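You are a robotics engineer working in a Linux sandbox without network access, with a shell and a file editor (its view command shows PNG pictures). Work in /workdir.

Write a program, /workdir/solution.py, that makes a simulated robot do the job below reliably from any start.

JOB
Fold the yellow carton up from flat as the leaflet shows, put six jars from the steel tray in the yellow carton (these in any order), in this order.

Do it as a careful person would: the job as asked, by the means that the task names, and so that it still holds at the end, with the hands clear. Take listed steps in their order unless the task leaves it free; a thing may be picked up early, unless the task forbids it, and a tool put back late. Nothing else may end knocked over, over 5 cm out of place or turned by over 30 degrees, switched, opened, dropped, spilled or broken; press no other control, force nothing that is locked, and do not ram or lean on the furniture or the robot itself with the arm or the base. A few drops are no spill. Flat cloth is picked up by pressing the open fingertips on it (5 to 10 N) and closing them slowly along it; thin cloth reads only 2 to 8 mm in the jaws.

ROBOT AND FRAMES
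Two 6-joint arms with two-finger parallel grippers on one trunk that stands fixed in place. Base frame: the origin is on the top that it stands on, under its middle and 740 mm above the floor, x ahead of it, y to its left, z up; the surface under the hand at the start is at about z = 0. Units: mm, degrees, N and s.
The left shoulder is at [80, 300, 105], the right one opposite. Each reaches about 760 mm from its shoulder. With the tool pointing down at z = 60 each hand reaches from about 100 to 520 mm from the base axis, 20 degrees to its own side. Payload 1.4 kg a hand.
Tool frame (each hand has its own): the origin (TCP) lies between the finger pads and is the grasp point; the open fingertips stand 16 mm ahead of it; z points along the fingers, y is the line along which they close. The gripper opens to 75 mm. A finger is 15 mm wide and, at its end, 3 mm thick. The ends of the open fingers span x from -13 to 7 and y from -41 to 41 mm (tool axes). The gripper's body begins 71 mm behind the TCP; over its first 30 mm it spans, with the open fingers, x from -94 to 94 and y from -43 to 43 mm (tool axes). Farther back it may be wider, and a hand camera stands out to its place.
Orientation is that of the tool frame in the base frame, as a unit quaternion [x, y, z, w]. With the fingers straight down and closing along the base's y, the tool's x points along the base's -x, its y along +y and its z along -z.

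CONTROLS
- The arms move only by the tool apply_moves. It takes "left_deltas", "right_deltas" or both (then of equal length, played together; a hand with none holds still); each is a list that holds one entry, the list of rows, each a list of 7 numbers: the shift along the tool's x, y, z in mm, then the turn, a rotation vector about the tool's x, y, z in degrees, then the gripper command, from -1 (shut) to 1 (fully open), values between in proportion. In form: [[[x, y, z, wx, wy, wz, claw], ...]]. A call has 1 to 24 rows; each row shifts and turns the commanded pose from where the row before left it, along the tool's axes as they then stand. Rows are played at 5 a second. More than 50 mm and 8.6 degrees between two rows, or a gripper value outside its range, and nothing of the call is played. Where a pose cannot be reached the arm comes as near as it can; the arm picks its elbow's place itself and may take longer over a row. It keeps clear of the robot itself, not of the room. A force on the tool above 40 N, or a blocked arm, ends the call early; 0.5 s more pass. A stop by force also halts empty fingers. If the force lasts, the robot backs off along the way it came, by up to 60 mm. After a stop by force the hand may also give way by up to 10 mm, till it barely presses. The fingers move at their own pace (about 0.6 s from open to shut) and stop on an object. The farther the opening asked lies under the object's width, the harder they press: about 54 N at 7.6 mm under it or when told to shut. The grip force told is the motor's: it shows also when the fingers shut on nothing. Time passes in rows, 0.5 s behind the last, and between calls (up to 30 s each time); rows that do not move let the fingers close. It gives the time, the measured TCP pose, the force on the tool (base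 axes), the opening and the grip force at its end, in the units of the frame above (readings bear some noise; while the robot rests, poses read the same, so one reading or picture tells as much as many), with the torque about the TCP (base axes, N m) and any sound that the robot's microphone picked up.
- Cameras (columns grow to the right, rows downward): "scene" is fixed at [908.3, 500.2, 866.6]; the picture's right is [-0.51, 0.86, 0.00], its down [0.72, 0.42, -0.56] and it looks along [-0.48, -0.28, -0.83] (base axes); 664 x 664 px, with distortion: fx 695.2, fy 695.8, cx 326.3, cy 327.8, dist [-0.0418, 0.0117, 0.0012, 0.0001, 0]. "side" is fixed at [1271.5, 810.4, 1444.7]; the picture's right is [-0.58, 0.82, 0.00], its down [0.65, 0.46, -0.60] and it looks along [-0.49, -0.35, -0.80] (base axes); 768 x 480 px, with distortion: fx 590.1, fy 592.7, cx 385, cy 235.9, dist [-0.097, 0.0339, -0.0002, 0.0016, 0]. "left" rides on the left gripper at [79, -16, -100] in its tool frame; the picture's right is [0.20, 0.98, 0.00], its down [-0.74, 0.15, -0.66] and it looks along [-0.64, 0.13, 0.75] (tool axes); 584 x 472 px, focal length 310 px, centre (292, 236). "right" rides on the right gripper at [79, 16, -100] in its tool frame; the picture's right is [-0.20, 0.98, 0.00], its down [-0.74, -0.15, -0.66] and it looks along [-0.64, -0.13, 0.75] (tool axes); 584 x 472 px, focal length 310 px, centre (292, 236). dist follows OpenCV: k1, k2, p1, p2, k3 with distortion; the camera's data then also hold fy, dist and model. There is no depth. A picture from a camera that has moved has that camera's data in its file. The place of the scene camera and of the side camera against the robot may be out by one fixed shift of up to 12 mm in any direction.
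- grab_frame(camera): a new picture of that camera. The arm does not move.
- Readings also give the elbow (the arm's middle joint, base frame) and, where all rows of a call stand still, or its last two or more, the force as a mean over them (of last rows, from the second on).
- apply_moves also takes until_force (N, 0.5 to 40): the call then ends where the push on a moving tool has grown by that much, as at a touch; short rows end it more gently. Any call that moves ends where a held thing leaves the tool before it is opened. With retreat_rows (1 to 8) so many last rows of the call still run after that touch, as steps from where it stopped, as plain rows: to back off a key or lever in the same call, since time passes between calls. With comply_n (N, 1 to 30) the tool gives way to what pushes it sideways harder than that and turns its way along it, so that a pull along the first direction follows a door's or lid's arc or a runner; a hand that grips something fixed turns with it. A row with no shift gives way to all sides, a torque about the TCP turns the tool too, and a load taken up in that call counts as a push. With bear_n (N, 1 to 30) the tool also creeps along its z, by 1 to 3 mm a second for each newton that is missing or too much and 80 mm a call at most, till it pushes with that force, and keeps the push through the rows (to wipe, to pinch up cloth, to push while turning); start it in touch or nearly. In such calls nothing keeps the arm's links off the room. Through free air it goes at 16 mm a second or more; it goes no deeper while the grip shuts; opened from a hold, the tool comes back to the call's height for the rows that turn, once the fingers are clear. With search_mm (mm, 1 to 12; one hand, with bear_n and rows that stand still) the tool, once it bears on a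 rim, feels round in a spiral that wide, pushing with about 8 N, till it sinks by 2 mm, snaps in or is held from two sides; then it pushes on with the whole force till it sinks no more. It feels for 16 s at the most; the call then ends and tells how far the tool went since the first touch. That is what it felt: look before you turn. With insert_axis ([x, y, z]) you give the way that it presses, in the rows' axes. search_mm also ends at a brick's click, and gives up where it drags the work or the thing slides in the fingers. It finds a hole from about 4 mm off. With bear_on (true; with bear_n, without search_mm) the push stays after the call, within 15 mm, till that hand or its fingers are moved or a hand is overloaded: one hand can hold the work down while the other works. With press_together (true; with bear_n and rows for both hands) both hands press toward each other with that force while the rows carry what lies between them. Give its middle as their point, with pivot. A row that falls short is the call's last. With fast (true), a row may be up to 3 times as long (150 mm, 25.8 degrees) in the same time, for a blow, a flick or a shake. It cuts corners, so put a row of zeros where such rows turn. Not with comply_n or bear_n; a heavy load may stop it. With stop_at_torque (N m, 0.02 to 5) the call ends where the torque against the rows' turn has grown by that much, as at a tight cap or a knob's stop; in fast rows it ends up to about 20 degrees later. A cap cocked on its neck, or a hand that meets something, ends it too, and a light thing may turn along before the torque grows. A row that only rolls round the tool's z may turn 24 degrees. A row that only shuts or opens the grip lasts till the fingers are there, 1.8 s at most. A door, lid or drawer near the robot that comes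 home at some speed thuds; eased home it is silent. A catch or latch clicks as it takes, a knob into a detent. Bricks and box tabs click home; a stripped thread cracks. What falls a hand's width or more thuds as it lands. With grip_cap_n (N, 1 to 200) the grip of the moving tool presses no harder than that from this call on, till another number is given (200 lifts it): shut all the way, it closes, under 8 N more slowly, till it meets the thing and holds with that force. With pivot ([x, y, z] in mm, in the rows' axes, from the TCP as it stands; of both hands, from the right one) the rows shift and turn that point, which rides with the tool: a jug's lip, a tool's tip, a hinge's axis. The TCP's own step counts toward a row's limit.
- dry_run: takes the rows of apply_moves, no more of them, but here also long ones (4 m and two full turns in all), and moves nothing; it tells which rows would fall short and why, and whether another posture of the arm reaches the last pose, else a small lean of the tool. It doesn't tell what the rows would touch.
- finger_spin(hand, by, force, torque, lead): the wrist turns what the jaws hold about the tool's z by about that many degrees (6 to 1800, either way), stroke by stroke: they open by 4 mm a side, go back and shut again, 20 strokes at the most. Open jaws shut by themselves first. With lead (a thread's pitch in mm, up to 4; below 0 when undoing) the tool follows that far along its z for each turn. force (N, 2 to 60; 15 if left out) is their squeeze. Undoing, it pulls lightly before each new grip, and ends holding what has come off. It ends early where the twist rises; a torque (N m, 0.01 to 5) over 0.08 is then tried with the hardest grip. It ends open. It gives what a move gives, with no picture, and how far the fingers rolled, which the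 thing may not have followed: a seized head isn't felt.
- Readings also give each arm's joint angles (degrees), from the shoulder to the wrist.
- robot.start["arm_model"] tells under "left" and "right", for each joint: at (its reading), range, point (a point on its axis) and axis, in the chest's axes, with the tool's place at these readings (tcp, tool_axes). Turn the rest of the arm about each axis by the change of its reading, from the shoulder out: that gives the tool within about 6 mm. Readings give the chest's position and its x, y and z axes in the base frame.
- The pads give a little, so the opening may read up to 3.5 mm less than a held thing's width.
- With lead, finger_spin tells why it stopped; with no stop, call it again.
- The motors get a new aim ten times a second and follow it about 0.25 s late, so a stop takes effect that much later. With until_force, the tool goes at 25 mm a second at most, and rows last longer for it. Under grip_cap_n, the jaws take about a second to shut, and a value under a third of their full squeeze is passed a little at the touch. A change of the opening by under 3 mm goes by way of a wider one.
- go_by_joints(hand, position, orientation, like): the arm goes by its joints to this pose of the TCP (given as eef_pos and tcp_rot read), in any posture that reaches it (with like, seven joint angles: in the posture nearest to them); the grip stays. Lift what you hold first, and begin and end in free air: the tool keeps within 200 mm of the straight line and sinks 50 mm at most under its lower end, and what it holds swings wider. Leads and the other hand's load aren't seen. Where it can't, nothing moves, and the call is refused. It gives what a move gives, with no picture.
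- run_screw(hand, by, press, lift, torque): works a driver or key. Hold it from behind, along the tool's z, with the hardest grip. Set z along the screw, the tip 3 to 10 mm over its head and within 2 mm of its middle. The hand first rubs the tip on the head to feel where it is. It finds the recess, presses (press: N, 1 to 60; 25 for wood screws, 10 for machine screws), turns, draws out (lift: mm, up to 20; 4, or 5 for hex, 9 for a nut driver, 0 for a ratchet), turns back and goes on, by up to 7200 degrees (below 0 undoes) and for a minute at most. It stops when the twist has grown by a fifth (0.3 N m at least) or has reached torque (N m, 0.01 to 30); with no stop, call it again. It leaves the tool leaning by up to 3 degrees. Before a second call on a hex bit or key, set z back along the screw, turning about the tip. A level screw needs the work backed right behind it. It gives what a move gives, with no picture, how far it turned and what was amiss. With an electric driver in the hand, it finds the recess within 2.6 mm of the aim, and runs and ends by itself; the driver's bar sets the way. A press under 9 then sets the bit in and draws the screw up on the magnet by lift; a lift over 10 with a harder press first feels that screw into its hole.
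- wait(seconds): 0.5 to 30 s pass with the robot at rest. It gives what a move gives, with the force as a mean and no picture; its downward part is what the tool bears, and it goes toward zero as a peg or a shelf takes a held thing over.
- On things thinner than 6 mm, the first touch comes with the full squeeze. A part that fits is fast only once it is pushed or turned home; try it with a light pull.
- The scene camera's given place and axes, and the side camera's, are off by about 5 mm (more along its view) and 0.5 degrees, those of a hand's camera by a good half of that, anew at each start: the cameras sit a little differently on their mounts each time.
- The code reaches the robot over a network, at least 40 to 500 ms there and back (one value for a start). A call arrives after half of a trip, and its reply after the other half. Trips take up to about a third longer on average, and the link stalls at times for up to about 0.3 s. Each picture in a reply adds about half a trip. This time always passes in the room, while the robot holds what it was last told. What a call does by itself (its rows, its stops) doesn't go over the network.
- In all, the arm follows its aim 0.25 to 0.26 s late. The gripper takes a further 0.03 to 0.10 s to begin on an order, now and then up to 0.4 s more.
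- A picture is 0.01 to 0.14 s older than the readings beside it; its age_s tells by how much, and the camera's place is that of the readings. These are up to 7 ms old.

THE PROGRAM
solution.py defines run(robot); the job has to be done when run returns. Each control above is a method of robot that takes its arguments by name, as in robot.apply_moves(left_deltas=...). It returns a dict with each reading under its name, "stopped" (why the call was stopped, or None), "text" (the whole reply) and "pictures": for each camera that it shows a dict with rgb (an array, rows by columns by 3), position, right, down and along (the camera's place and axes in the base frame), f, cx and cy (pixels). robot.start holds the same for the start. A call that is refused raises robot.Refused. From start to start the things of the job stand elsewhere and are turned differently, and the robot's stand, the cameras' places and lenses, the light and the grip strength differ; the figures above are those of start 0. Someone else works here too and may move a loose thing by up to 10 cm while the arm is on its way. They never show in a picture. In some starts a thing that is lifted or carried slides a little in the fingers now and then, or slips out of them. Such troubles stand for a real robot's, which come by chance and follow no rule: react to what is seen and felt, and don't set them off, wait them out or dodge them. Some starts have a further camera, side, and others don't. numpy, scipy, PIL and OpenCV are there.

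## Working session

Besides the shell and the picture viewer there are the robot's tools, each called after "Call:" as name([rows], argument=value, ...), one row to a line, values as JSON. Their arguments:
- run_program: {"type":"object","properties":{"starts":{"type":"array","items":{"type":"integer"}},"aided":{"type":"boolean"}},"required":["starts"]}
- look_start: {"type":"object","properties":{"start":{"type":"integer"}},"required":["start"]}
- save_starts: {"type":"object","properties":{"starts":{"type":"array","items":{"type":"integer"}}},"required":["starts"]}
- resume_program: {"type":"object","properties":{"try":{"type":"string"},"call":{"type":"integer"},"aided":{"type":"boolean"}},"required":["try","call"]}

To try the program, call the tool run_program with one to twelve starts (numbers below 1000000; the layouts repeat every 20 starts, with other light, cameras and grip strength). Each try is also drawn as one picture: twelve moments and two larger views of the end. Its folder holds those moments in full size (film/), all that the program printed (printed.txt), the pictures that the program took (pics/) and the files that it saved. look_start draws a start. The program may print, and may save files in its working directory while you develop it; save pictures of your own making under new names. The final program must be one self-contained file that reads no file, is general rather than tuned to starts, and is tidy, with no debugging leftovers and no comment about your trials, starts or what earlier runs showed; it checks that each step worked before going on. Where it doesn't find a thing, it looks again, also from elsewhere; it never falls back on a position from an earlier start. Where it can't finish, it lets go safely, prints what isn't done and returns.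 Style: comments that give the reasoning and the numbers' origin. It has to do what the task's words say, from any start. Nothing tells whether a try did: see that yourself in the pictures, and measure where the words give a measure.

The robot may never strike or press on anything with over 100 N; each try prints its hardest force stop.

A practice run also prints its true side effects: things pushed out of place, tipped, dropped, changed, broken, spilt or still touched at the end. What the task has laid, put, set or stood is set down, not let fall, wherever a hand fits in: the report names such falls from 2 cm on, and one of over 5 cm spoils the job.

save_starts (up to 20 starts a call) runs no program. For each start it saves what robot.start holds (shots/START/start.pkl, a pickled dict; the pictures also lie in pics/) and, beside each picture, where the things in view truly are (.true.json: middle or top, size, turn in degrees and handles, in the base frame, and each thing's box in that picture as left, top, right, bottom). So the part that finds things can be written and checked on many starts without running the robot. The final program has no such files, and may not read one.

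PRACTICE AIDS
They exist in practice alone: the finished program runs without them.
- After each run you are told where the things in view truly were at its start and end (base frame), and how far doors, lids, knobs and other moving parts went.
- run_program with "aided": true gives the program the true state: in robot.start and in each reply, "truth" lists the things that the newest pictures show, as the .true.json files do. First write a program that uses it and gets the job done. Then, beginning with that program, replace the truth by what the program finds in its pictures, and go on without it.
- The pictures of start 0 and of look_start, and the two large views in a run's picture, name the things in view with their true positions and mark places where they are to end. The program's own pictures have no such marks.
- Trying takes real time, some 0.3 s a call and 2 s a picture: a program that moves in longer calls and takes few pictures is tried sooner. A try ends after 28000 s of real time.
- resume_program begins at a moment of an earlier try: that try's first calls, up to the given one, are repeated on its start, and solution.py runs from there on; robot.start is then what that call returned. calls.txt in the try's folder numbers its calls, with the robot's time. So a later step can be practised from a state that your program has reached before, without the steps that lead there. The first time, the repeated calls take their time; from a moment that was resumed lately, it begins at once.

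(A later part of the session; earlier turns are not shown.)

Call:
run_program(starts=[110,111,112,113,114,115,116,117,118,119], aided=true)

```text
start 110: the program ran to its end; ended at 610 s after 261 calls; force stops 0; side effects: none; picture: runs/036_start110/film.png
truly, at the start (base frame, mm): yellow carton middle [358.0, 188.0, 2.0], turned -177.0 degrees; jar middle [760.0, 158.0, 54.0], turned -175.0 degrees; yellow carton inside top [358.0, 184.0, 3.0], turned -177.0 degrees; jar middle [697.0, 263.0, 54.0], turned 160.0 degrees; jar middle [676.0, 178.0, 54.0], turned 169.0 degrees; jar middle [781.0, 243.0, 54.0], turned 177.0 degrees; jar middle [656.0, 92.0, 54.0], turned 174.0 degrees; jar middle [739.0, 72.0, 54.0], turned 152.0 degrees; yellow carton front wall middle [352.0, 306.0, 2.0], turned to 0.0 degrees (shut 90.0, open 0.0); yellow carton left front ear middle [521.0, 313.0, 2.0], turned to 0.0 degrees (shut 90.0, open 0.0); yellow carton left outer wall middle [515.0, 196.0, 2.0], turned to 0.0 degrees (shut 90.0, open 0.0); yellow carton left wall top middle [545.0, 197.0, 2.0], turned to 0.0 degrees (shut 90.0, open 0.0); leaflet middle [329.0, -86.0, 133.0], turned -178.0 degrees; yellow carton left inner wall middle [574.0, 199.0, 2.0], turned to 0.0 degrees (shut 90.0, open 0.0); yellow carton right front ear middle [183.0, 296.0, 2.0], turned to 0.0 degrees (shut 90.0, open 0.0); yellow carton back wall middle [364.0, 70.0, 2.0], turned to 0.0 degrees (shut 90.0, open 0.0)
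truly, at the end (base frame, mm): yellow carton middle [356.0, 212.0, 2.0], turned 90.0 degrees; jar middle [303.0, 291.0, 53.0], turned 178.0 degrees; yellow carton inside top [352.0, 212.0, 3.0], turned 90.0 degrees; jar middle [305.0, 216.0, 53.0], turned 175.0 degrees; jar middle [310.0, 137.0, 53.0], turned 129.0 degrees; jar middle [391.0, 291.0, 53.0], turned 160.0 degrees; jar middle [419.0, 129.0, 53.0], turned 166.0 degrees; jar middle [390.0, 216.0, 53.0], turned 156.0 degrees; yellow carton right back ear middle [305.0, 340.0, 30.0], turned to 89.7 degrees (shut 90.0, open 0.0); leaflet middle [329.0, -86.0, 133.0], turned -178.0 degrees; yellow carton right wall top middle [357.0, 340.0, 55.0], turned to 81.7 degrees (shut 90.0, open 0.0); yellow carton back wall middle [263.0, 213.0, 28.0], turned to 86.0 degrees (shut 90.0, open 0.0); yellow carton right outer wall middle [357.0, 343.0, 28.0], turned to 89.5 degrees (shut 90.0, open 0.0); yellow carton right inner wall middle [357.0, 336.0, 29.0], turned to 97.5 degrees (shut 90.0, open 0.0); yellow carton right front ear middle [408.0, 340.0, 30.0], turned to 89.7 degrees (shut 90.0, open 0.0); yellow carton left back ear middle [304.0, 85.0, 30.0], turned to 89.7 degrees (shut 90.0, open 0.0)
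truly, parts that move: yellow carton front wall turns from 90 (shut) to 0 (open) degrees: 0 at the start, 0 to 136.6 on the way, 86 at the end; yellow carton left front ear turns from 90 (shut) to 0 (open) degrees: 0 at the start, -2.8 to 147 on the way, 89.7 at the end; yellow carton left outer wall turns from 90 (shut) to 0 (open) degrees: 0 at the start, 0 to 94.6 on the way, 89.5 at the end; yellow carton left wall top turns from 90 (shut) to 0 (open) degrees: 0 at the start, 0 to 95.8 on the way, 79.6 at the end; yellow carton left inner wall turns from 90 (shut) to 0 (open) degrees: 0 at the start, 0 to 113.2 on the way, 99.5 at the end; yellow carton right front ear turns from 90 (shut) to 0 (open) degrees: 0 at the start, -2.8 to 155.8 on the way, 89.7 at the end; yellow carton back wall turns from 90 (shut) to 0 (open) degrees: 0 at the start, -0.1 to 135.9 on the way, 86 at the end; yellow carton right outer wall turns from 90 (shut) to 0 (open) degrees: 0 at the start, 0 to 92.3 on the way, 89.5 at the end

start 111: the program ran to its end; ended at 613 s after 253 calls; force stops 0; side effects: none; picture: runs/036_start111/film.png
truly, at the start (base frame, mm): yellow carton middle [290.0, 155.0, 2.0], turned -172.0 degrees; jar middle [609.0, 82.0, 54.0], turned -99.0 degrees; jar middle [697.0, 77.0, 54.0], turned -90.0 degrees; jar middle [789.0, 158.0, 54.0], turned -107.0 degrees; jar middle [784.0, 72.0, 54.0], turned -85.0 degrees; jar middle [613.0, 168.0, 54.0], turned -82.0 degrees; jar middle [701.0, 163.0, 54.0], turned -74.0 degrees; yellow carton left front ear middle [440.0, 295.0, 2.0], turned to 0.0 degrees (shut 90.0, open 0.0); yellow carton left outer wall middle [445.0, 178.0, 2.0], turned to 0.0 degrees (shut 90.0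, open 0.0); yellow carton front wall middle [273.0, 272.0, 2.0], turned to 0.0 degrees (shut 90.0, open 0.0); yellow carton left wall top middle [475.0, 182.0, 2.0], turned to 0.0 degrees (shut 90.0, open 0.0); yellow carton left inner wall middle [504.0, 186.0, 2.0], turned to 0.0 degrees (shut 90.0, open 0.0); leaflet middle [360.0, -102.0, 133.0], turned 180.0 degrees; yellow carton left back ear middle [474.0, 64.0, 2.0], turned to 0.0 degrees (shut 90.0, open 0.0); yellow carton back wall middle [307.0, 38.0, 2.0], turned to 0.0 degrees (shut 90.0, open 0.0); yellow carton right front ear middle [106.0, 246.0, 2.0], turned to 0.0 degrees (shut 90.0, open 0.0)
truly, at the end (base frame, mm): yellow carton middle [322.0, 214.0, 2.0], turned 76.0 degrees; jar middle [280.0, 225.0, 53.0], turned -103.0 degrees; yellow carton inside top [318.0, 215.0, 3.0], turned 76.0 degrees; jar middle [301.0, 301.0, 53.0], turned -90.0 degrees; jar middle [255.0, 152.0, 53.0], turned -123.0 degrees; jar middle [354.0, 207.0, 53.0], turned -100.0 degrees; jar middle [373.0, 284.0, 53.0], turned -160.0 degrees; jar middle [337.0, 131.0, 53.0], turned -76.0 degrees; leaflet middle [360.0, -102.0, 133.0], turned 180.0 degrees; yellow carton back wall middle [231.0, 237.0, 28.0], turned to 86.1 degrees (shut 90.0, open 0.0); yellow carton right back ear middle [303.0, 350.0, 30.0], turned to 89.7 degrees (shut 90.0, open 0.0); yellow carton right wall top middle [353.0, 337.0, 55.0], turned to 80.5 degrees (shut 90.0, open 0.0); yellow carton right inner wall middle [352.0, 334.0, 30.0], turned to 98.6 degrees (shut 90.0, open 0.0); yellow carton right outer wall middle [354.0, 341.0, 28.0], turned to 89.5 degrees (shut 90.0, open 0.0); yellow carton right front ear middle [403.0, 325.0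, 30.0], turned to 89.7 degrees (shut 90.0, open 0.0); yellow carton left back ear middle [240.0, 103.0, 30.0], turned to 89.7 degrees (shut 90.0, open 0.0)
truly, parts that move: yellow carton left front ear turns from 90 (shut) to 0 (open) degrees: 0 at the start, -12 to 148.6 on the way, 89.7 at the end; yellow carton left outer wall turns from 90 (shut) to 0 (open) degrees: 0 at the start, 0 to 92.5 on the way, 89.5 at the end; yellow carton front wall turns from 90 (shut) to 0 (open) degrees: 0 at the start, 0 to 141.9 on the way, 86.1 at the end; yellow carton left wall top turns from 90 (shut) to 0 (open) degrees: 0 at the start, 0 to 94.9 on the way, 79.8 at the end; yellow carton left inner wall turns from 90 (shut) to 0 (open) degrees: 0 at the start, 0 to 112.8 on the way, 99.3 at the end; yellow carton left back ear turns from 90 (shut) to 0 (open) degrees: 0 at the start, -1.1 to 154 on the way, 89.7 at the end; yellow carton back wall turns from 90 (shut) to 0 (open) degrees: 0 at the start, -0.1 to 135.7 on the way, 86.1 at the end; yellow carton right front ear turns from 90 (shut) to 0 (open) degrees: 0 at the start, -27.4 to 148.6 on the way, 89.7 at the end

start 112: the program ran to its end; ended at 568 s after 253 calls; force stops 0; side effects: none; picture: runs/036_start112/film.png
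truly, at the start (base frame, mm): yellow carton middle [310.0, 212.0, 2.0], turned 174.0 degrees; jar middle [713.0, 252.0, 54.0], turned -170.0 degrees; yellow carton inside top [309.0, 208.0, 3.0], turned 174.0 degrees; jar middle [625.0, 77.0, 54.0], turned -173.0 degrees; jar middle [627.0, 253.0, 54.0], turned 173.0 degrees; jar middle [626.0, 165.0, 54.0], turned -178.0 degrees; jar middle [712.0, 164.0, 54.0], turned -162.0 degrees; jar middle [711.0, 76.0, 54.0], turned 165.0 degrees; yellow carton front wall middle [321.0, 330.0, 2.0], turned to 0.0 degrees (shut 90.0, open 0.0); yellow carton left front ear middle [489.0, 312.0, 2.0], turned to 0.0 degrees (shut 90.0, open 0.0); yellow carton left outer wall middle [466.0, 197.0, 2.0], turned to 0.0 degrees (shut 90.0, open 0.0); yellow carton left wall top middle [496.0, 194.0, 2.0], turned to 0.0 degrees (shut 90.0, open 0.0); yellow carton left inner wall middle [525.0, 191.0, 2.0], turned to 0.0 degrees (shut 90.0, open 0.0); leaflet middle [315.0, -97.0, 133.0], turned -174.0 degrees; yellow carton back wall middle [298.0, 95.0, 2.0], turned to 0.0 degrees (shut 90.0, open 0.0); yellow carton left back ear middle [466.0, 80.0, 2.0], turned to 0.0 degrees (shut 90.0, open 0.0)
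truly, at the end (base frame, mm): yellow carton middle [316.0, 230.0, 2.0], turned 90.0 degrees; jar middle [263.0, 311.0, 53.0], turned 174.0 degrees; yellow carton inside top [312.0, 230.0, 3.0], turned 90.0 degrees; jar middle [263.0, 234.0, 53.0], turned 173.0 degrees; jar middle [268.0, 159.0, 53.0], turned 173.0 degrees; jar middle [344.0, 307.0, 53.0], turned 156.0 degrees; jar middle [345.0, 158.0, 53.0], turned -145.0 degrees; jar middle [355.0, 237.0, 53.0], turned 159.0 degrees; steel tray middle [682.0, 167.0, 7.0], turned 177.0 degrees; yellow carton front wall middle [409.0, 230.0, 28.0], turned to 86.1 degrees (shut 90.0, open 0.0); leaflet middle [315.0, -105.0, 133.0], turned -173.0 degrees; yellow carton left front ear middle [367.0, 102.0, 30.0], turned to 89.7 degrees (shut 90.0, open 0.0); yellow carton left wall top middle [316.0, 102.0, 55.0], turned to 79.4 degrees (shut 90.0, open 0.0); yellow carton left inner wall middle [316.0, 106.0, 30.0], turned to 99.7 degrees (shut 90.0, open 0.0); yellow carton left outer wall middle [316.0, 99.0, 28.0], turned to 89.5 degrees (shut 90.0, open 0.0); yellow carton right front ear middle [367.0, 358.0, 30.0], turned to 89.7 degrees (shut 90.0, open 0.0)
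truly, parts that move: yellow carton front wall turns from 90 (shut) to 0 (open) degrees: 0 at the start, 0 to 136.7 on the way, 86.1 at the end; yellow carton left front ear turns from 90 (shut) to 0 (open) degrees: 0 at the start, -2.9 to 154 on the way, 89.7 at the end; yellow carton left outer wall turns from 90 (shut) to 0 (open) degrees: 0 at the start, 0 to 93.2 on the way, 89.5 at the end; yellow carton left wall top turns from 90 (shut) to 0 (open) degrees: 0 at the start, 0 to 96.4 on the way, 79.4 at the end; yellow carton left inner wall turns from 90 (shut) to 0 (open) degrees: 0 at the start, 0 to 114.6 on the way, 99.7 at the end; yellow carton back wall turns from 90 (shut) to 0 (open) degrees: 0 at the start, -0.1 to 141.2 on the way, 86.1 at the end; yellow carton left back ear turns from 90 (shut) to 0 (open) degrees: 0 at the start, -3.3 to 146.4 on the way, 89.7 at the end; yellow carton right outer wall turns from 90 (shut) to 0 (open) degrees: 0 at the start, -0.2 to 91.9 on the way, 89.5 at the end

start 113: the program ran to its end; ended at 564 s after 249 calls; force stops 0; side effects: none; picture: runs/036_start113/film.png
truly, at the start (base frame, mm): yellow carton middle [359.0, 233.0, 2.0], turned -166.0 degrees; jar middle [788.0, 121.0, 54.0], turned 171.0 degrees; yellow carton inside top [360.0, 229.0, 3.0], turned -166.0 degrees; jar middle [780.0, 209.0, 54.0], turned -156.0 degrees; jar middle [772.0, 296.0, 54.0], turned -164.0 degrees; jar middle [686.0, 289.0, 54.0], turned 179.0 degrees; jar middle [702.0, 114.0, 54.0], turned -167.0 degrees; jar middle [694.0, 201.0, 54.0], turned -172.0 degrees; yellow carton front wall middle [329.0, 347.0, 2.0], turned to 0.0 degrees (shut 90.0, open 0.0); yellow carton left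 outer wall middle [511.0, 272.0, 2.0], turned to 0.0 degrees (shut 90.0, open 0.0); yellow carton left front ear middle [494.0, 388.0, 2.0], turned to 0.0 degrees (shut 90.0, open 0.0); yellow carton left wall top middle [540.0, 279.0, 2.0], turned to 0.0 degrees (shut 90.0, open 0.0); yellow carton left inner wall middle [569.0, 287.0, 2.0], turned to 0.0 degrees (shut 90.0, open 0.0); yellow carton back wall middle [388.0, 118.0, 2.0], turned to 0.0 degrees (shut 90.0, open 0.0); leaflet middle [389.0, -91.0, 133.0], turned -179.0 degrees; yellow carton left back ear middle [551.0, 162.0, 2.0], turned to 0.0 degrees (shut 90.0, open 0.0)
truly, at the end (base frame, mm): yellow carton middle [347.0, 227.0, 2.0], turned 83.0 degrees; jar middle [299.0, 236.0, 53.0], turned -172.0 degrees; yellow carton inside top [343.0, 228.0, 3.0], turned 83.0 degrees; jar middle [328.0, 306.0, 53.0], turned -159.0 degrees; jar middle [288.0, 160.0, 53.0], turned 154.0 degrees; jar middle [378.0, 224.0, 53.0], turned 157.0 degrees; jar middle [399.0, 301.0, 53.0], turned -173.0 degrees; jar middle [367.0, 146.0, 53.0], turned -170.0 degrees; leaflet middle [389.0, -91.0, 133.0], turned -179.0 degrees; yellow carton right back ear middle [312.0, 361.0, 30.0], turned to 89.7 degrees (shut 90.0, open 0.0); yellow carton back wall middle [254.0, 239.0, 28.0], turned to 86.2 degrees (shut 90.0, open 0.0); yellow carton right wall top middle [363.0, 354.0, 55.0], turned to 80.4 degrees (shut 90.0, open 0.0); yellow carton right inner wall middle [363.0, 350.0, 30.0], turned to 98.7 degrees (shut 90.0, open 0.0); yellow carton right outer wall middle [364.0, 357.0, 28.0], turned to 89.5 degrees (shut 90.0, open 0.0); yellow carton right front ear middle [415.0, 347.0, 30.0], turned to 89.7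 degrees (shut 90.0, open 0.0); yellow carton left back ear middle [279.0, 107.0, 30.0], turned to 89.7 degrees (shut 90.0, open 0.0)
truly, parts that move: yellow carton front wall turns from 90 (shut) to 0 (open) degrees: 0 at the start, 0 to 139 on the way, 86.1 at the end; yellow carton left outer wall turns from 90 (shut) to 0 (open) degrees: 0 at the start, 0 to 93.9 on the way, 89.5 at the end; yellow carton left front ear turns from 90 (shut) to 0 (open) degrees: 0 at the start, -6.5 to 152.5 on the way, 89.7 at the end; yellow carton left wall top turns from 90 (shut) to 0 (open) degrees: 0 at the start, 0 to 97.3 on the way, 81 at the end; yellow carton left inner wall turns from 90 (shut) to 0 (open) degrees: 0 at the start, 0 to 107.6 on the way, 98.1 at the end; yellow carton back wall turns from 90 (shut) to 0 (open) degrees: 0 at the start, -0.1 to 140 on the way, 86.2 at the end; yellow carton left back ear turns from 90 (shut) to 0 (open) degrees: 0 at the start, -7.9 to 153.3 on the way, 89.7 at the end; yellow carton right outer wall turns from 90 (shut) to 0 (open) degrees: 0 at the start, 0 to 91.1 on the way, 89.5 at the end

start 114: the program ran to its end; ended at 650 s after 277 calls; force stops 0; side effects: none; picture: runs/036_start114/film.png
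truly, at the start (base frame, mm): yellow carton middle [296.0, 192.0, 2.0], turned -177.0 degrees; jar middle [773.0, 90.0, 54.0], turned 176.0 degrees; yellow carton inside top [297.0, 188.0, 3.0], turned -177.0 degrees; jar middle [673.0, 162.0, 54.0], turned -167.0 degrees; jar middle [658.0, 249.0, 54.0], turned -176.0 degrees; jar middle [743.0, 264.0, 54.0], turned -159.0 degrees; jar middle [688.0, 76.0, 54.0], turned -162.0 degrees; jar middle [758.0, 177.0, 54.0], turned -151.0 degrees; yellow carton left front ear middle [458.0, 319.0, 2.0], turned to 0.0 degrees (shut 90.0, open 0.0); yellow carton front wall middle [290.0, 310.0, 2.0], turned to 0.0 degrees (shut 90.0, open 0.0); yellow carton left outer wall middle [454.0, 201.0, 2.0], turned to 0.0 degrees (shut 90.0, open 0.0); yellow carton left wall top middle [484.0, 203.0, 2.0], turned to 0.0 degrees (shut 90.0, open 0.0); yellow carton left inner wall middle [513.0, 205.0, 2.0], turned to 0.0 degrees (shut 90.0, open 0.0); leaflet middle [330.0, -89.0, 133.0], turned -176.0 degrees; yellow carton left back ear middle [472.0, 86.0, 2.0], turned to 0.0 degrees (shut 90.0, open 0.0); yellow carton back wall middle [303.0, 74.0, 2.0], turned to 0.0 degrees (shut 90.0, open 0.0)
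truly, at the end (base frame, mm): yellow carton middle [322.0, 214.0, 2.0], turned 75.0 degrees; jar middle [283.0, 223.0, 53.0], turned 168.0 degrees; yellow carton inside top [319.0, 215.0, 3.0], turned 75.0 degrees; jar middle [303.0, 302.0, 53.0], turned -164.0 degrees; jar middle [258.0, 149.0, 53.0], turned 174.0 degrees; jar middle [355.0, 206.0, 53.0], turned -175.0 degrees; jar middle [373.0, 285.0, 53.0], turned 167.0 degrees; jar middle [335.0, 133.0, 53.0], turned -165.0 degrees; yellow carton back wall middle [232.0, 238.0, 28.0], turned to 86.0 degrees (shut 90.0, open 0.0); yellow carton right back ear middle [305.0, 351.0, 30.0], turned to 89.7 degrees (shut 90.0, open 0.0); leaflet middle [330.0, -89.0, 133.0], turned -175.0 degrees; yellow carton right wall top middle [355.0, 338.0, 55.0], turned to 81.5 degrees (shut 90.0, open 0.0); yellow carton right inner wall middle [354.0, 334.0, 29.0], turned to 97.6 degrees (shut 90.0, open 0.0); yellow carton right outer wall middle [356.0, 341.0, 28.0], turned to 89.5 degrees (shut 90.0, open 0.0); yellow carton right front ear middle [405.0, 324.0, 30.0], turned to 89.7 degrees (shut 90.0, open 0.0); yellow carton left back ear middle [240.0, 104.0, 30.0], turned to 89.7 degrees (shut 90.0, open 0.0)
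truly, parts that move: yellow carton left front ear turns from 90 (shut) to 0 (open) degrees: 0 at the start, -1.3 to 154.7 on the way, 89.7 at the end; yellow carton front wall turns from 90 (shut) to 0 (open) degrees: 0 at the start, 0 to 135.4 on the way, 86 at the end; yellow carton left outer wall turns from 90 (shut) to 0 (open) degrees: 0 at the start, -0.1 to 94.9 on the way, 89.5 at the end; yellow carton left wall top turns from 90 (shut) to 0 (open) degrees: 0 at the start, 0 to 86.4 on the way, 81 at the end; yellow carton left inner wall turns from 90 (shut) to 0 (open) degrees: 0 at the start, 0 to 108.4 on the way, 98.2 at the end; yellow carton left back ear turns from 90 (shut) to 0 (open) degrees: 0 at the start, -1 to 155.8 on the way, 89.7 at the end; yellow carton back wall turns from 90 (shut) to 0 (open) degrees: 0 at the start, -0.1 to 135 on the way, 86 at the end; yellow carton right outer wall turns from 90 (shut) to 0 (open) degrees: 0 at the start, 0 to 90.5 on the way, 89.5 at the end

start 115: the program ran to its end; ended at 714 s after 323 calls; force stops 1, the hardest at 40 N; side effects: jar tray was pushed out of place; picture: runs/036_start115/film.png
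truly, at the start (base frame, mm): yellow carton middle [288.0, 236.0, 2.0], turned -180.0 degrees; jar middle [710.0, 135.0, 54.0], turned -161.0 degrees; yellow carton inside top [288.0, 232.0, 3.0], turned -180.0 degrees; jar middle [624.0, 47.0, 54.0], turned -172.0 degrees; jar middle [624.0, 135.0, 54.0], turned -177.0 degrees; jar middle [710.0, 47.0, 54.0], turned 166.0 degrees; jar middle [624.0, 223.0, 54.0], turned 174.0 degrees; jar middle [710.0, 223.0, 54.0], turned -169.0 degrees; yellow carton left outer wall middle [445.0, 237.0, 2.0], turned to 0.0 degrees (shut 90.0, open 0.0); yellow carton left front ear middle [456.0, 354.0, 2.0], turned to 0.0 degrees (shut 90.0, open 0.0); yellow carton left wall top middle [475.0, 237.0, 2.0], turned to 0.0 degrees (shut 90.0, open 0.0); yellow carton front wall middle [287.0, 354.0, 2.0], turned to 0.0 degrees (shut 90.0, open 0.0); yellow carton left inner wall middle [505.0, 237.0, 2.0], turned to 0.0 degrees (shut 90.0, open 0.0); leaflet middle [380.0, -115.0, 133.0], turned 180.0 degrees; yellow carton left back ear middle [457.0, 120.0, 2.0], turned to 0.0 degrees (shut 90.0, open 0.0); yellow carton back wall middle [288.0, 118.0, 2.0], turned to 0.0 degrees (shut 90.0, open 0.0)
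truly, at the end (base frame, mm): yellow carton middle [331.0, 219.0, 2.0], turned 75.0 degrees; jar middle [283.0, 234.0, 53.0], turned 158.0 degrees; yellow carton inside top [327.0, 220.0, 3.0], turned 75.0 degrees; jar middle [302.0, 308.0, 53.0], turned -155.0 degrees; jar middle [261.0, 161.0, 53.0], turned 174.0 degrees; jar middle [385.0, 285.0, 53.0], turned 139.0 degrees; jar middle [344.0, 137.0, 53.0], turned -146.0 degrees; jar middle [368.0, 211.0, 53.0], turned 113.0 degrees; leaflet middle [380.0, -115.0, 133.0], turned 180.0 degrees; yellow carton back wall middle [241.0, 244.0, 28.0], turned to 86.2 degrees (shut 90.0, open 0.0); yellow carton right back ear middle [315.0, 356.0, 30.0], turned to 89.7 degrees (shut 90.0, open 0.0); yellow carton right wall top middle [365.0, 343.0, 55.0], turned to 81.0 degrees (shut 90.0, open 0.0); yellow carton right inner wall middle [364.0, 339.0, 29.0], turned to 98.1 degrees (shut 90.0, open 0.0); yellow carton right outer wall middle [366.0, 346.0, 28.0], turned to 89.5 degrees (shut 90.0, open 0.0); yellow carton right front ear middle [415.0, 329.0, 30.0], turned to 89.7 degrees (shut 90.0, open 0.0); yellow carton left back ear middle [248.0, 110.0, 30.0], turned to 89.7 degrees (shut 90.0, open 0.0)
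truly, parts that move: yellow carton left outer wall turns from 90 (shut) to 0 (open) degrees: 0 at the start, 0 to 93.5 on the way, 89.5 at the end; yellow carton left front ear turns from 90 (shut) to 0 (open) degrees: 0 at the start, -4.7 to 150.5 on the way, 89.7 at the end; yellow carton left wall top turns from 90 (shut) to 0 (open) degrees: 0 at the start, -0.1 to 97.9 on the way, 79.9 at the end; yellow carton front wall turns from 90 (shut) to 0 (open) degrees: 0 at the start, 0 to 137.9 on the way, 86 at the end; yellow carton left inner wall turns from 90 (shut) to 0 (open) degrees: 0 at the start, 0 to 113.7 on the way, 99.2 at the end; yellow carton left back ear turns from 90 (shut) to 0 (open) degrees: 0 at the start, -0.7 to 146.8 on the way, 89.7 at the end; yellow carton back wall turns from 90 (shut) to 0 (open) degrees: 0 at the start, -0.1 to 140.8 on the way, 86.2 at the end; yellow carton right outer wall turns from 90 (shut) to 0 (open) degrees: 0 at the start, 0 to 92.8 on the way, 89.5 at the end

start 116: the program ran to its end; ended at 551 s after 238 calls; force stops 0; side effects: none; picture: runs/036_start116/film.png
truly, at the start (base frame, mm): yellow carton middle [299.0, 199.0, 2.0], turned 174.0 degrees; jar middle [621.0, 194.0, 54.0], turned 14.0 degrees; yellow carton inside top [298.0, 195.0, 3.0], turned 174.0 degrees; jar middle [707.0, 187.0, 54.0], turned -2.0 degrees; jar middle [699.0, 99.0, 54.0], turned -11.0 degrees; jar middle [629.0, 282.0, 54.0], turned -19.0 degrees; jar middle [613.0, 107.0, 54.0], turned 6.0 degrees; jar middle [715.0, 274.0, 54.0], turned 3.0 degrees; yellow carton left front ear middle [480.0, 296.0, 2.0], turned to 0.0 degrees (shut 90.0, open 0.0); yellow carton front wall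 middle [312.0, 316.0, 2.0], turned to 0.0 degrees (shut 90.0, open 0.0); yellow carton left outer wall middle [455.0, 181.0, 2.0], turned to 0.0 degrees (shut 90.0, open 0.0); yellow carton left wall top middle [485.0, 178.0, 2.0], turned to 0.0 degrees (shut 90.0, open 0.0); leaflet middle [353.0, -113.0, 133.0], turned 176.0 degrees; yellow carton left inner wall middle [514.0, 175.0, 2.0], turned to 0.0 degrees (shut 90.0, open 0.0); yellow carton left back ear middle [454.0, 64.0, 2.0], turned to 0.0 degrees (shut 90.0, open 0.0); yellow carton back wall middle [285.0, 81.0, 2.0], turned to 0.0 degrees (shut 90.0, open 0.0)
truly, at the end (base frame, mm): yellow carton middle [364.0, 214.0, 2.0], turned 91.0 degrees; jar middle [313.0, 295.0, 53.0], turned 17.0 degrees; yellow carton inside top [360.0, 214.0, 3.0], turned 91.0 degrees; jar middle [320.0, 215.0, 53.0], turned 2.0 degrees; jar middle [319.0, 141.0, 53.0], turned -55.0 degrees; jar middle [395.0, 296.0, 53.0], turned -32.0 degrees; jar middle [417.0, 206.0, 53.0], turned -16.0 degrees; jar middle [403.0, 135.0, 53.0], turned -75.0 degrees; leaflet middle [353.0, -113.0, 133.0], turned 176.0 degrees; yellow carton right back ear middle [309.0, 341.0, 30.0], turned to 89.7 degrees (shut 90.0, open 0.0); yellow carton right wall top middle [361.0, 342.0, 55.0], turned to 80.4 degrees (shut 90.0, open 0.0); yellow carton back wall middle [270.0, 212.0, 28.0], turned to 86.0 degrees (shut 90.0, open 0.0); yellow carton right outer wall middle [361.0, 345.0, 28.0], turned to 89.5 degrees (shut 90.0, open 0.0); yellow carton right inner wall middle [361.0, 338.0, 30.0], turned to 98.7 degrees (shut 90.0, open 0.0); yellow carton right front ear middle [413.0, 343.0, 30.0], turned to 89.7 degrees (shut 90.0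, open 0.0); yellow carton left back ear middle [315.0, 86.0, 30.0], turned to 89.7 degrees (shut 90.0, open 0.0)
truly, parts that move: yellow carton left front ear turns from 90 (shut) to 0 (open) degrees: 0 at the start, -1 to 152.3 on the way, 89.7 at the end; yellow carton front wall turns from 90 (shut) to 0 (open) degrees: 0 at the start, 0 to 135.1 on the way, 86 at the end; yellow carton left outer wall turns from 90 (shut) to 0 (open) degrees: 0 at the start, 0 to 94.6 on the way, 89.5 at the end; yellow carton left wall top turns from 90 (shut) to 0 (open) degrees: 0 at the start, 0 to 96.5 on the way, 80 at the end; yellow carton left inner wall turns from 90 (shut) to 0 (open) degrees: 0 at the start, 0 to 112.7 on the way, 99.1 at the end; yellow carton left back ear turns from 90 (shut) to 0 (open) degrees: 0 at the start, -1.1 to 155.9 on the way, 89.7 at the end; yellow carton back wall turns from 90 (shut) to 0 (open) degrees: 0 at the start, -0.1 to 135.7 on the way, 86 at the end; yellow carton right outer wall turns from 90 (shut) to 0 (open) degrees: 0 at the start, 0 to 92.8 on the way, 89.5 at the end

start 117: the program ran to its end; ended at 575 s after 266 calls; force stops 1, the hardest at 40 N; side effects: none; picture: runs/036_start117/film.png
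truly, at the start (base frame, mm): yellow carton middle [314.0, 231.0, 2.0], turned 169.0 degrees; jar middle [679.0, 297.0, 54.0], turned -13.0 degrees; yellow carton inside top [313.0, 227.0, 3.0], turned 169.0 degrees; jar middle [683.0, 121.0, 54.0], turned 12.0 degrees; jar middle [767.0, 210.0, 54.0], turned 4.0 degrees; jar middle [681.0, 209.0, 54.0], turned 20.0 degrees; jar middle [765.0, 298.0, 54.0], turned 9.0 degrees; jar middle [769.0, 122.0, 54.0], turned -5.0 degrees; yellow carton front wall middle [336.0, 347.0, 2.0], turned to 0.0 degrees (shut 90.0, open 0.0); yellow carton left front ear middle [502.0, 314.0, 2.0], turned to 0.0 degrees (shut 90.0, open 0.0); yellow carton left outer wall middle [469.0, 201.0, 2.0], turned to 0.0 degrees (shut 90.0, open 0.0); yellow carton left wall top middle [498.0, 196.0, 2.0], turned to 0.0 degrees (shut 90.0, open 0.0); yellow carton left inner wall middle [527.0, 190.0, 2.0], turned to 0.0 degrees (shut 90.0, open 0.0); leaflet middle [437.0, -106.0, 133.0], turned -164.0 degrees; yellow carton back wall middle [292.0, 115.0, 2.0], turned to 0.0 degrees (shut 90.0, open 0.0); yellow carton left back ear middle [458.0, 84.0, 2.0], turned to 0.0 degrees (shut 90.0, open 0.0)
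truly, at the end (base frame, mm): yellow carton middle [361.0, 226.0, 2.0], turned 75.0 degrees; jar middle [309.0, 243.0, 53.0], turned -21.0 degrees; jar middle [293.0, 165.0, 53.0], turned -23.0 degrees; jar middle [325.0, 310.0, 53.0], turned 10.0 degrees; jar middle [765.0, 298.0, 54.0], turned 9.0 degrees; jar middle [769.0, 122.0, 54.0], turned -5.0 degrees; jar middle [767.0, 210.0, 54.0], turned 4.0 degrees; leaflet middle [438.0, -110.0, 133.0], turned -163.0 degrees; yellow carton back wall middle [271.0, 250.0, 28.0], turned to 86.2 degrees (shut 90.0, open 0.0); yellow carton right back ear middle [343.0, 363.0, 30.0], turned to 89.7 degrees (shut 90.0, open 0.0); yellow carton right wall top middle [393.0, 350.0, 55.0], turned to 80.6 degrees (shut 90.0, open 0.0); yellow carton right inner wall middle [392.0, 346.0, 30.0], turned to 98.5 degrees (shut 90.0, open 0.0); yellow carton right outer wall middle [394.0, 353.0, 28.0], turned to 89.5 degrees (shut 90.0, open 0.0); yellow carton left back ear middle [279.0, 116.0, 30.0], turned to 89.7 degrees (shut 90.0, open 0.0); yellow carton left wall top middle [329.0, 103.0, 55.0], turned to 80.9 degrees (shut 90.0, open 0.0); yellow carton right front ear middle [443.0, 337.0, 30.0], turned to 89.7 degrees (shut 90.0, open 0.0)
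truly, parts that move: yellow carton front wall turns from 90 (shut) to 0 (open) degrees: 0 at the start, 0 to 136.8 on the way, 86 at the end; yellow carton left front ear turns from 90 (shut) to 0 (open) degrees: 0 at the start, -3 to 150.9 on the way, 89.7 at the end; yellow carton left outer wall turns from 90 (shut) to 0 (open) degrees: 0 at the start, 0 to 94.8 on the way, 89.5 at the end; yellow carton left wall top turns from 90 (shut) to 0 (open) degrees: 0 at the start, -0.4 to 97.9 on the way, 80.9 at the end; yellow carton left inner wall turns from 90 (shut) to 0 (open) degrees: 0 at the start, -1.8 to 109.1 on the way, 98.3 at the end; yellow carton back wall turns from 90 (shut) to 0 (open) degrees: 0 at the start, -0.1 to 135.4 on the way, 86.2 at the end; yellow carton left back ear turns from 90 (shut) to 0 (open) degrees: 0 at the start, -1.1 to 146.7 on the way, 89.7 at the end; yellow carton right outer wall turns from 90 (shut) to 0 (open) degrees: 0 at the start, 0 to 92.2 on the way, 89.5 at the end

start 118: the program ran to its end; ended at 535 s after 230 calls; force stops 0; side effects: none; picture: runs/036_start118/film.png
truly, at the start (base frame, mm): yellow carton middle [269.0, 191.0, 2.0], turned -178.0 degrees; jar middle [658.0, 1.0, 54.0], turned 161.0 degrees; yellow carton inside top [269.0, 187.0, 3.0], turned -178.0 degrees; jar middle [674.0, 176.0, 54.0], turned -174.0 degrees; jar middle [666.0, 89.0, 54.0], turned -166.0 degrees; jar middle [589.0, 184.0, 54.0], turned 169.0 degrees; jar middle [572.0, 9.0, 54.0], turned -177.0 degrees; jar middle [580.0, 97.0, 54.0], turned 178.0 degrees; yellow carton left front ear middle [433.0, 314.0, 2.0], turned to 0.0 degrees (shut 90.0, open 0.0); yellow carton left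 outer wall middle [426.0, 197.0, 2.0], turned to 0.0 degrees (shut 90.0, open 0.0); yellow carton left wall top middle [456.0, 198.0, 2.0], turned to 0.0 degrees (shut 90.0, open 0.0); yellow carton left inner wall middle [485.0, 199.0, 2.0], turned to 0.0 degrees (shut 90.0, open 0.0); yellow carton front wall middle [264.0, 309.0, 2.0], turned to 0.0 degrees (shut 90.0, open 0.0); leaflet middle [270.0, -118.0, 133.0], turned 179.0 degrees; yellow carton left back ear middle [442.0, 81.0, 2.0], turned to 0.0 degrees (shut 90.0, open 0.0); yellow carton back wall middle [273.0, 73.0, 2.0], turned to 0.0 degrees (shut 90.0, open 0.0)
truly, at the end (base frame, mm): yellow carton middle [341.0, 213.0, 2.0], turned 90.0 degrees; jar middle [293.0, 291.0, 53.0], turned 176.0 degrees; yellow carton inside top [337.0, 213.0, 3.0], turned 90.0 degrees; jar middle [294.0, 215.0, 53.0], turned 167.0 degrees; jar middle [296.0, 137.0, 53.0], turned 176.0 degrees; jar middle [376.0, 296.0, 53.0], turned 157.0 degrees; jar middle [374.0, 218.0, 53.0], turned -174.0 degrees; jar middle [375.0, 137.0, 53.0], turned -167.0 degrees; yellow carton right back ear middle [289.0, 341.0, 30.0], turned to 89.7 degrees (shut 90.0, open 0.0); leaflet middle [270.0, -118.0, 133.0], turned 179.0 degrees; yellow carton right wall top middle [341.0, 341.0, 55.0], turned to 82.3 degrees (shut 90.0, open 0.0); yellow carton back wall middle [247.0, 213.0, 28.0], turned to 86.0 degrees (shut 90.0, open 0.0); yellow carton right outer wall middle [341.0, 344.0, 28.0], turned to 89.5 degrees (shut 90.0, open 0.0); yellow carton right inner wall middle [341.0, 337.0, 29.0], turned to 96.9 degrees (shut 90.0, open 0.0); yellow carton right front ear middle [393.0, 340.0, 30.0], turned to 89.7 degrees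 (shut 90.0, open 0.0); yellow carton left back ear middle [289.0, 85.0, 30.0], turned to 89.7 degrees (shut 90.0, open 0.0)
truly, parts that move: yellow carton left front ear turns from 90 (shut) to 0 (open) degrees: 0 at the start, -1.1 to 152.9 on the way, 89.7 at the end; yellow carton left outer wall turns from 90 (shut) to 0 (open) degrees: 0 at the start, 0 to 95.1 on the way, 89.5 at the end; yellow carton left wall top turns from 90 (shut) to 0 (open) degrees: 0 at the start, 0 to 95.6 on the way, 81.3 at the end; yellow carton left inner wall turns from 90 (shut) to 0 (open) degrees: 0 at the start, 0 to 109.3 on the way, 97.9 at the end; yellow carton front wall turns from 90 (shut) to 0 (open) degrees: 0 at the start, 0 to 135.1 on the way, 86 at the end; yellow carton left back ear turns from 90 (shut) to 0 (open) degrees: 0 at the start, -1 to 154.1 on the way, 89.7 at the end; yellow carton back wall turns from 90 (shut) to 0 (open) degrees: 0 at the start, -0.1 to 135.8 on the way, 86 at the end; yellow carton right outer wall turns from 90 (shut) to 0 (open) degrees: 0 at the start, 0 to 93.1 on the way, 89.5 at the end

start 119: the program ran to its end; ended at 574 s after 255 calls; force stops 0; side effects: none; picture: runs/036_start119/film.png
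truly, at the start (base frame, mm): yellow carton middle [309.0, 224.0, 2.0], turned 170.0 degrees; jar middle [770.0, 9.0, 54.0], turned -16.0 degrees; yellow carton inside top [308.0, 220.0, 3.0], turned 170.0 degrees; jar middle [785.0, 96.0, 54.0], turned -7.0 degrees; jar middle [801.0, 182.0, 54.0], turned -2.0 degrees; jar middle [685.0, 24.0, 54.0], turned 1.0 degrees; jar middle [716.0, 197.0, 54.0], turned -24.0 degrees; jar middle [701.0, 110.0, 54.0], turned 9.0 degrees; yellow carton front wall middle [329.0, 340.0, 2.0], turned to 0.0 degrees (shut 90.0, open 0.0); yellow carton left front ear middle [495.0, 310.0, 2.0], turned to 0.0 degrees (shut 90.0, open 0.0); yellow carton left outer wall middle [464.0, 197.0, 2.0], turned to 0.0 degrees (shut 90.0, open 0.0); yellow carton left wall top middle [493.0, 192.0, 2.0], turned to 0.0 degrees (shut 90.0, open 0.0); yellow carton left inner wall middle [522.0, 187.0, 2.0], turned to 0.0 degrees (shut 90.0, open 0.0); leaflet middle [382.0, -86.0, 133.0], turned -180.0 degrees; yellow carton back wall middle [288.0, 107.0, 2.0], turned to 0.0 degrees (shut 90.0, open 0.0); yellow carton left back ear middle [455.0, 80.0, 2.0], turned to 0.0 degrees (shut 90.0, open 0.0)
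truly, at the end (base frame, mm): yellow carton middle [347.0, 214.0, 2.0], turned 90.0 degrees; jar middle [295.0, 290.0, 53.0], turned -15.0 degrees; jar middle [295.0, 215.0, 53.0], turned 10.0 degrees; jar middle [298.0, 141.0, 53.0], turned -3.0 degrees; jar middle [375.0, 295.0, 53.0], turned -27.0 degrees; jar middle [377.0, 136.0, 53.0], turned 20.0 degrees; jar middle [385.0, 215.0, 53.0], turned -4.0 degrees; yellow carton right back ear middle [296.0, 341.0, 30.0], turned to 89.7 degrees (shut 90.0, open 0.0); leaflet middle [382.0, -86.0, 133.0], turned -180.0 degrees; yellow carton right wall top middle [348.0, 341.0, 55.0], turned to 80.6 degrees (shut 90.0, open 0.0); yellow carton back wall middle [254.0, 214.0, 28.0], turned to 86.1 degrees (shut 90.0, open 0.0); yellow carton right outer wall middle [348.0, 345.0, 28.0], turned to 89.5 degrees (shut 90.0, open 0.0); yellow carton right inner wall middle [348.0, 337.0, 30.0], turned to 98.5 degrees (shut 90.0, open 0.0); yellow carton right front ear middle [399.0, 341.0, 30.0], turned to 89.7 degrees (shut 90.0, open 0.0); yellow carton left back ear middle [296.0, 86.0, 30.0], turned to 89.7 degrees (shut 90.0, open 0.0); yellow carton front wall middle [441.0, 213.0, 28.0], turned to 86.1 degrees (shut 90.0, open 0.0)
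truly, parts that move: yellow carton front wall turns from 90 (shut) to 0 (open) degrees: 0 at the start, 0 to 136.6 on the way, 86.1 at the end; yellow carton left front ear turns from 90 (shut) to 0 (open) degrees: 0 at the start, -2.8 to 155.2 on the way, 89.7 at the end; yellow carton left outer wall turns from 90 (shut) to 0 (open) degrees: 0 at the start, 0 to 93.9 on the way, 89.5 at the end; yellow carton left wall top turns from 90 (shut) to 0 (open) degrees: 0 at the start, -0.2 to 94.7 on the way, 81.5 at the end; yellow carton left inner wall turns from 90 (shut) to 0 (open) degrees: 0 at the start, 0 to 109 on the way, 97.6 at the end; yellow carton back wall turns from 90 (shut) to 0 (open) degrees: 0 at the start, -0.1 to 136 on the way, 86.1 at the end; yellow carton left back ear turns from 90 (shut) to 0 (open) degrees: 0 at the start, -1 to 150.9 on the way, 89.7 at the end; yellow carton right outer wall turns from 90 (shut) to 0 (open) degrees: 0 at the start, 0 to 92.1 on the way, 89.5 at the end
```

```bash
cd /workdir && ./S 036
```

```text
036_start110  w18 P18 w33 C33 e52 e60 C60 e75 e83 l91 C91 l106 C106 k122 C122** k152 C152** FOLDED T178 j185 j194 j203 j212 j221 j230 j241 R252 DONE real 1396 cpu 90
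036_start111  w18 P18 w33 C33 e48 e56 C56 e71 e79 l87 C87 l102 C102 k118 C118** k141 C141** FOLDED C165 T172 j178 j187 j196 j205 j216 j227 R236 R245 DONE real 1387 cpu 96
036_start112  w18 P18 w32 C32 e47 e55 C55 e70 e78 l86 C86 C92 l108 C108 k124 C124** k147 C147** FOLDED T171 j177 j186 j195 j204 j215 j224 j235 R246 DONE real 1347 cpu 91
036_start113  w18 P18 w32 C32 e47 e55 C55 e70 e78 l86 C86 l101 C101 k117 C117** k140 C140** FOLDED C162 T169 j177 j186 j195 j204 j213 j222 R231 R240 DONE real 1325 cpu 97
036_start114  w18 P18 w33 C33 e48 e56 C56 C62!(a pose is out of the arm's reach) e74 C74 e90 e98 l106 C106 l121 C121 k137 C137** k160 C160** FOLDED C191 T198 j206 j215 j224 j233 j242 j253 R262 R269 DONE real 1467 cpu 103
036_start115  w18 P18 w32 C32 e47 e55 C55 e70 e78 l86 C86 l101 C101 k117 C117** k148 C148** FOLDED C170 T177 j184 j193 j202 j211 j222 j231 j242 R253 R263 R273 R283 R293 R303 R313 FAIL [('pack', 1847), ('until', 1451)] Trouble('the tray is not back in its place') real 1632 cpu 129
036_start116  w18 P18 w32 C32 e47 e55 C55 e70 e78 l86 C86 l101 C101 k117 C117** k138 C138** FOLDED T164 j169 j178 j187 j196 j207 j218 R229 DONE real 1284 cpu 88
036_start117  w18 P18 w31 C31 e46 e54 C54 e69 e77!(shifted)!(the carton has been moved) e81 C81!(shifted)!(the carton has been moved) e87 C87 l101 C101 l116 C116 k132 C132** k153 C153** FOLDED C184 j191 j202 j213 j224!(a jar is out of reach) j226!(a jar is out of reach) j228!(a jar is out of reach) j230!(a jar is out of reach) j232!(a jar is out of reach) j234!(a jar is out of reach) j236!(a jar is out of reach) j238!(a jar is out of reach) j240!(a jar is out of reach) j242!(a jar is out of reach) j244!(a jar is out of reach) j246!(a jar is out of reach) j248!(a jar is out of reach) j250!(a jar is out of reach) j252!(a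 jar is out of reach) j254!(a jar is out of reach) j256!(a jar is out of reach) j258!(a jar is out of reach) j260!(a jar is out of reach) j262!(a jar is out of reach) j264!(a jar is out of reach) pack', 1845), ('until', 1451)] Trouble('not all six jars are in the carton (a jar is out of reach)') real 1345 cpu 109
036_start118  w18 P18 w33 C33 e48 e56 C56 e71 e79 l87 C87 l102 C102 k118 C118** k141 C141** FOLDED T163 j168 j177 j186 j195 j204 j213 R222 DONE real 1320 cpu 87
036_start119  w18 P18 w32 C32 e47 e55 C55 e70 e78 l86 C86 l101 C101 k116 C116** k139 C139** FOLDED T163 j172 j181 j190 j199 j208 j217 j228 R237 R246 DONE real 1347 cpu 95
```

```bash
cd /workdir && for s in 115 117; do echo == $s; grep SURVEY runs/036_start$s/log.txt | cut -c1-400; awk '/^FOLDED/{f=1} f' runs/036_start$s/log.txt | grep -E "^>>|tray|shove|TROUBLE|stopped|FAIL|DONE|SEARCH" | sed -E 's/ cpu[0-9]+//; s/\| .*stopped in row/STOP/' | cut -c1-200 | uniq -c | tr '\n' ';' | sed -E 's/ +/ /g' | cut -c1-4500; echo; done
```

```text
== 115
SURVEY [297.8 236.3   0.5] off [9.8 0.3 0. ] zero [ 0.1 -1.4  0.7 -2.9  1.   1. ] [-0.2  0.  -1. ] {'left': array([-0.5, -1.3, -0.4, -0.5, -0.1, -0.1]), 'scene': array([-2.4, 14. ,  6.6,  0.1, -0.2, -0.3])} edge 381 leaf [ 384. -120.    0.] tray [677.4 137.3  90. ] 6 9.1s
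 1 >> carry @170; 1 tray [677,137,90] packed 0; 1 >> draw_tray @177; 1 shove [589,270,4] [510,349,4]; 1 178 413s shove [589,259,133] e[-2,-3,1] f[8,1,3] g0.0 | [331,219,-105] w+86 e-+90 e--90 o-90 t-81 i-98 stops so far: 1, the hardest at 40 N; 1 180 419s shove [544,331,24] e[42,-18,31] f[0,-5,5] g0.0 | [331,219,-105] w+86 e-+90 e--90 o-90 t-81 i-98 stops so far: 1, the hardest at 40 N; 1 181 420s shove [524,352,24] e[41,-16,29] f[12,-1,6] g0.0 | [331,219,-105] w+86 e-+90 e--90 o-90 t-81 i-98 stops so far: 1, the hardest at 40 N; 1 182 421s shove [523,353,24] e[44,-20,28] f[11,-4,6] g0.0 | [331,219,-105] w+86 e-+90 e--90 o-90 t-81 i-98 stops so far: 1, the hardest at 40 N; 1 183 424s shove [527,348,137] e[1,-1,-1] f[-8,-2,-4] g0.0 | [331,219,-105] w+86 e-+90 e--90 o-90 t-81 i-98 stops so far: 1, the hardest at 40 N; 1 tray [614,231,95] packed 0; 1 >> move_jar [567,317] @184; 1 tray [614,231,95] packed 1; 1 >> move_jar [570,229] @193; 1 tray [614,231,95] packed 2; 1 >> move_jar [574,141] @202; 1 tray [614,231,95] packed 3; 1 >> move_jar [652,320] @211; 1 tray [614,231,95] packed 4; 1 >> move_jar [656,232] @222; 1 tray [614,231,95] packed 5; 1 >> move_jar [659,145] @231; 1 tray [614,231,95] packed 5; 1 >> move_jar [560,312] @242; 1 tray [614,231,95] packed 6; 1 >> return_tray @253; 1 tray [609,223,91] packed 6; 1 shove [535,359,4] [589,271,4]; 1 255 559s shove [530,384,131] e[-2,2,-3] f[-8,-2,-2] g0.0 | [331,219,-105] w+86 e-+90 e--90 o-90 t-81 i-98 stops so far: 1, the hardest at 40 N; 1 257 565s shove [526,377,5] e[-41,87,-15] f[-8,15,5] g0.0 | [331,219,-105] w+86 e-+90 e--90 o-90 t-81 i-98 stops so far: 1, the hardest at 40 N; 1 258 566s shove [528,376,5] e[-57,117,-15] f[-12,20,9] g0.0 | [331,219,-105] w+86 e-+90 e--90 o-90 t-81 i-98 stops so far: 1, the hardest at 40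 N; 1 259 568s shove [528,374,5] e[-68,136,-15] f[-17,23,11] g0.0 | [331,219,-105] w+86 e-+90 e--90 o-90 t-81 i-98 stops so far: 1, the hardest at 40 N; 1 260 570s shove [524,381,111] e[-2,3,-7] f[-3,-1,-3] g0.0 | [331,219,-105] w+86 e-+90 e--90 o-90 t-81 i-98 stops so far: 1, the hardest at 40 N; 1 tray [609,222,92] packed 6; 1 >> return_tray @263; 1 tray [609,222,92] packed 6; 1 shove [534,357,4] [589,269,4]; 1 265 583s shove [526,382,131] e[-4,1,-3] f[-10,-2,-4] g0.1 | [331,219,-105] w+86 e-+90 e--90 o-90 t-81 i-98 stops so far: 1, the hardest at 40 N; 1 267 588s shove [526,377,6] e[-41,88,-15] f[-2,16,6] g0.1 | [331,219,-105] w+86 e-+90 e--90 o-90 t-81 i-98 stops so far: 1, the hardest at 40 N; 1 268 590s shove [527,375,5] e[-58,117,-15] f[-20,19,8] g0.1 | [331,219,-105] w+86 e-+90 e--90 o-90 t-81 i-98 stops so far: 1, the hardest at 40 N; 1 269 592s shove [528,374,5] e[-69,137,-15] f[-19,22,11] g0.1 | [331,219,-105] w+86 e-+90 e--90 o-90 t-81 i-98 stops so far: 1, the hardest at 40 N; 1 270 594s shove [525,381,115] e[0,3,-4] f[7,1,3] g0.1 | [331,219,-105] w+86 e-+90 e--90 o-90 t-81 i-98 stops so far: 1, the hardest at 40 N; 1 tray [608,236,91] packed 6; 1 >> return_tray @273; 1 tray [608,236,91] packed 6; 1 shove [536,373,4] [598,270,4]; 1 275 607s shove [529,397,131] e[-3,1,-2] f[-10,-2,-4] g0.1 | [331,219,-105] w+86 e-+90 e--90 o-90 t-81 i-98 stops so far: 1, the hardest at 40 N; 1 277 612s shove [534,377,9] e[-35,76,-11] f[-9,14,7] g0.1 | [331,219,-105] w+86 e-+90 e--90 o-90 t-81 i-98 stops so far: 1, the hardest at 40 N; 1 278 614s shove [535,375,9] e[-57,116,-10] f[-17,17,11] g0.1 | [331,219,-105] w+86 e-+90 e--90 o-90 t-81 i-98 stops so far: 1, the hardest at 40 N; 1 279 616s shove [536,373,9] e[-67,135,-10] f[-15,21,14] g0.1 | [331,219,-105] w+86 e-+90 e--90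 o-90 t-81 i-98 stops so far: 1, the hardest at 40 N; 1 280 618s shove [533,380,118] e[-1,3,-4] f[-7,-1,-2] g0.1 | [331,219,-105] w+86 e-+90 e--90 o-90 t-81 i-98 stops so far: 1, the hardest at 40 N; 1 tray [610,223,92] packed 6; 1 >> return_tray @283; 1 tray [610,223,92] packed 6; 1 shove [536,359,4] [591,271,4]; 1 285 630s shove [528,386,132] e[-4,3,-2] f[10,3,3] g0.0 | [331,219,-105] w+86 e-+90 e--90 o-90 t-81 i-98 stops so far: 1, the hardest at 40 N; 1 287 635s shove [526,377,4] e[-42,87,-17] f[-15,15,4] g0.0 | [331,219,-105] w+86 e-+90 e--90 o-90 t-81 i-98 stops so far: 1, the hardest at 40 N; 1 288 637s shove [527,376,4] e[-59,117,-16] f[-12,20,11] g0.0 | [331,219,-105] w+86 e-+90 e--90 o-90 t-81 i-98 stops so far: 1, the hardest at 40 N; 1 289 638s shove [528,374,4] e[-69,136,-16] f[-10,23,11] g0.0 | [331,219,-105] w+86 e-+90 e--90 o-90 t-81 i-98 stops so far: 1, the hardest at 4

== 117
SURVEY [318.1 230.8 -10.8] off [ 4.1 -0.2  0. ] zero [-0.  -1.9  2.  -2.6  0.6 -1. ] [-0.5  0.   0.8] {'left': array([ 4.4,  0.3, -1.8, -0.6, -0.2, -0.4]), 'scene': array([10.2, -2.5, 19.4, -0.3,  0.6, -0. ])} edge 377 leaf [ 451.9 -106.9   15.6] tray [772.4 164.8   0. ] 6 8.0s
 1 >> carry @184; 1 tray [772,167,2] packed 0; 1 >> move_jar [683,296] @191; 1 tray [772,167,2] packed 1; 1 >> move_jar [685,208] @202; 1 tray [772,167,2] packed 2; 1 >> move_jar [686,120] @213; 1 tray [772,167,2] packed 3; 1 >> move_jar [769,297] @224; 1 TROUBLE move_jar a jar is out of reach; 1 >> move_jar [769,297] @226; 1 TROUBLE move_jar a jar is out of reach; 1 >> move_jar [769,297] @228; 1 TROUBLE move_jar a jar is out of reach; 1 >> move_jar [769,297] @230; 1 TROUBLE move_jar a jar is out of reach; 1 >> move_jar [769,297] @232; 1 TROUBLE move_jar a jar is out of reach; 1 >> move_jar [769,297] @234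; 1 TROUBLE move_jar a jar is out of reach; 1 >> move_jar [769,297] @236; 1 TROUBLE move_jar a jar is out of reach; 1 >> move_jar [769,297] @238; 1 TROUBLE move_jar a jar is out of reach; 1 >> move_jar [769,297] @240; 1 TROUBLE move_jar a jar is out of reach; 1 >> move_jar [769,297] @242; 1 TROUBLE move_jar a jar is out of reach; 1 >> move_jar [769,297] @244; 1 TROUBLE move_jar a jar is out of reach; 1 >> move_jar [769,297] @246; 1 TROUBLE move_jar a jar is out of reach; 1 >> move_jar [769,297] @248; 1 TROUBLE move_jar a jar is out of reach; 1 >> move_jar [769,297] @250; 1 TROUBLE move_jar a jar is out of reach; 1 >> move_jar [769,297] @252; 1 TROUBLE move_jar a jar is out of reach; 1 >> move_jar [769,297] @254; 1 TROUBLE move_jar a jar is out of reach; 1 >> move_jar [769,297] @256; 1 TROUBLE move_jar a jar is out of reach; 1 >> move_jar [769,297] @258; 1 TROUBLE move_jar a jar is out of reach; 1 >> move_jar [769,297] @260; 1 TROUBLE move_jar a jar is out of reach; 1 >> move_jar [769,297] @262; 1 TROUBLE move_jar a jar is out of reach; 1 >> move_jar [769,297] @264; 1 TROUBLE move_jar a jar is out of reach; 1 FAIL [('pack', 1845), ('until', 1451)] Trouble('not all six jars are in the carton (a jar is out of reach)');
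```

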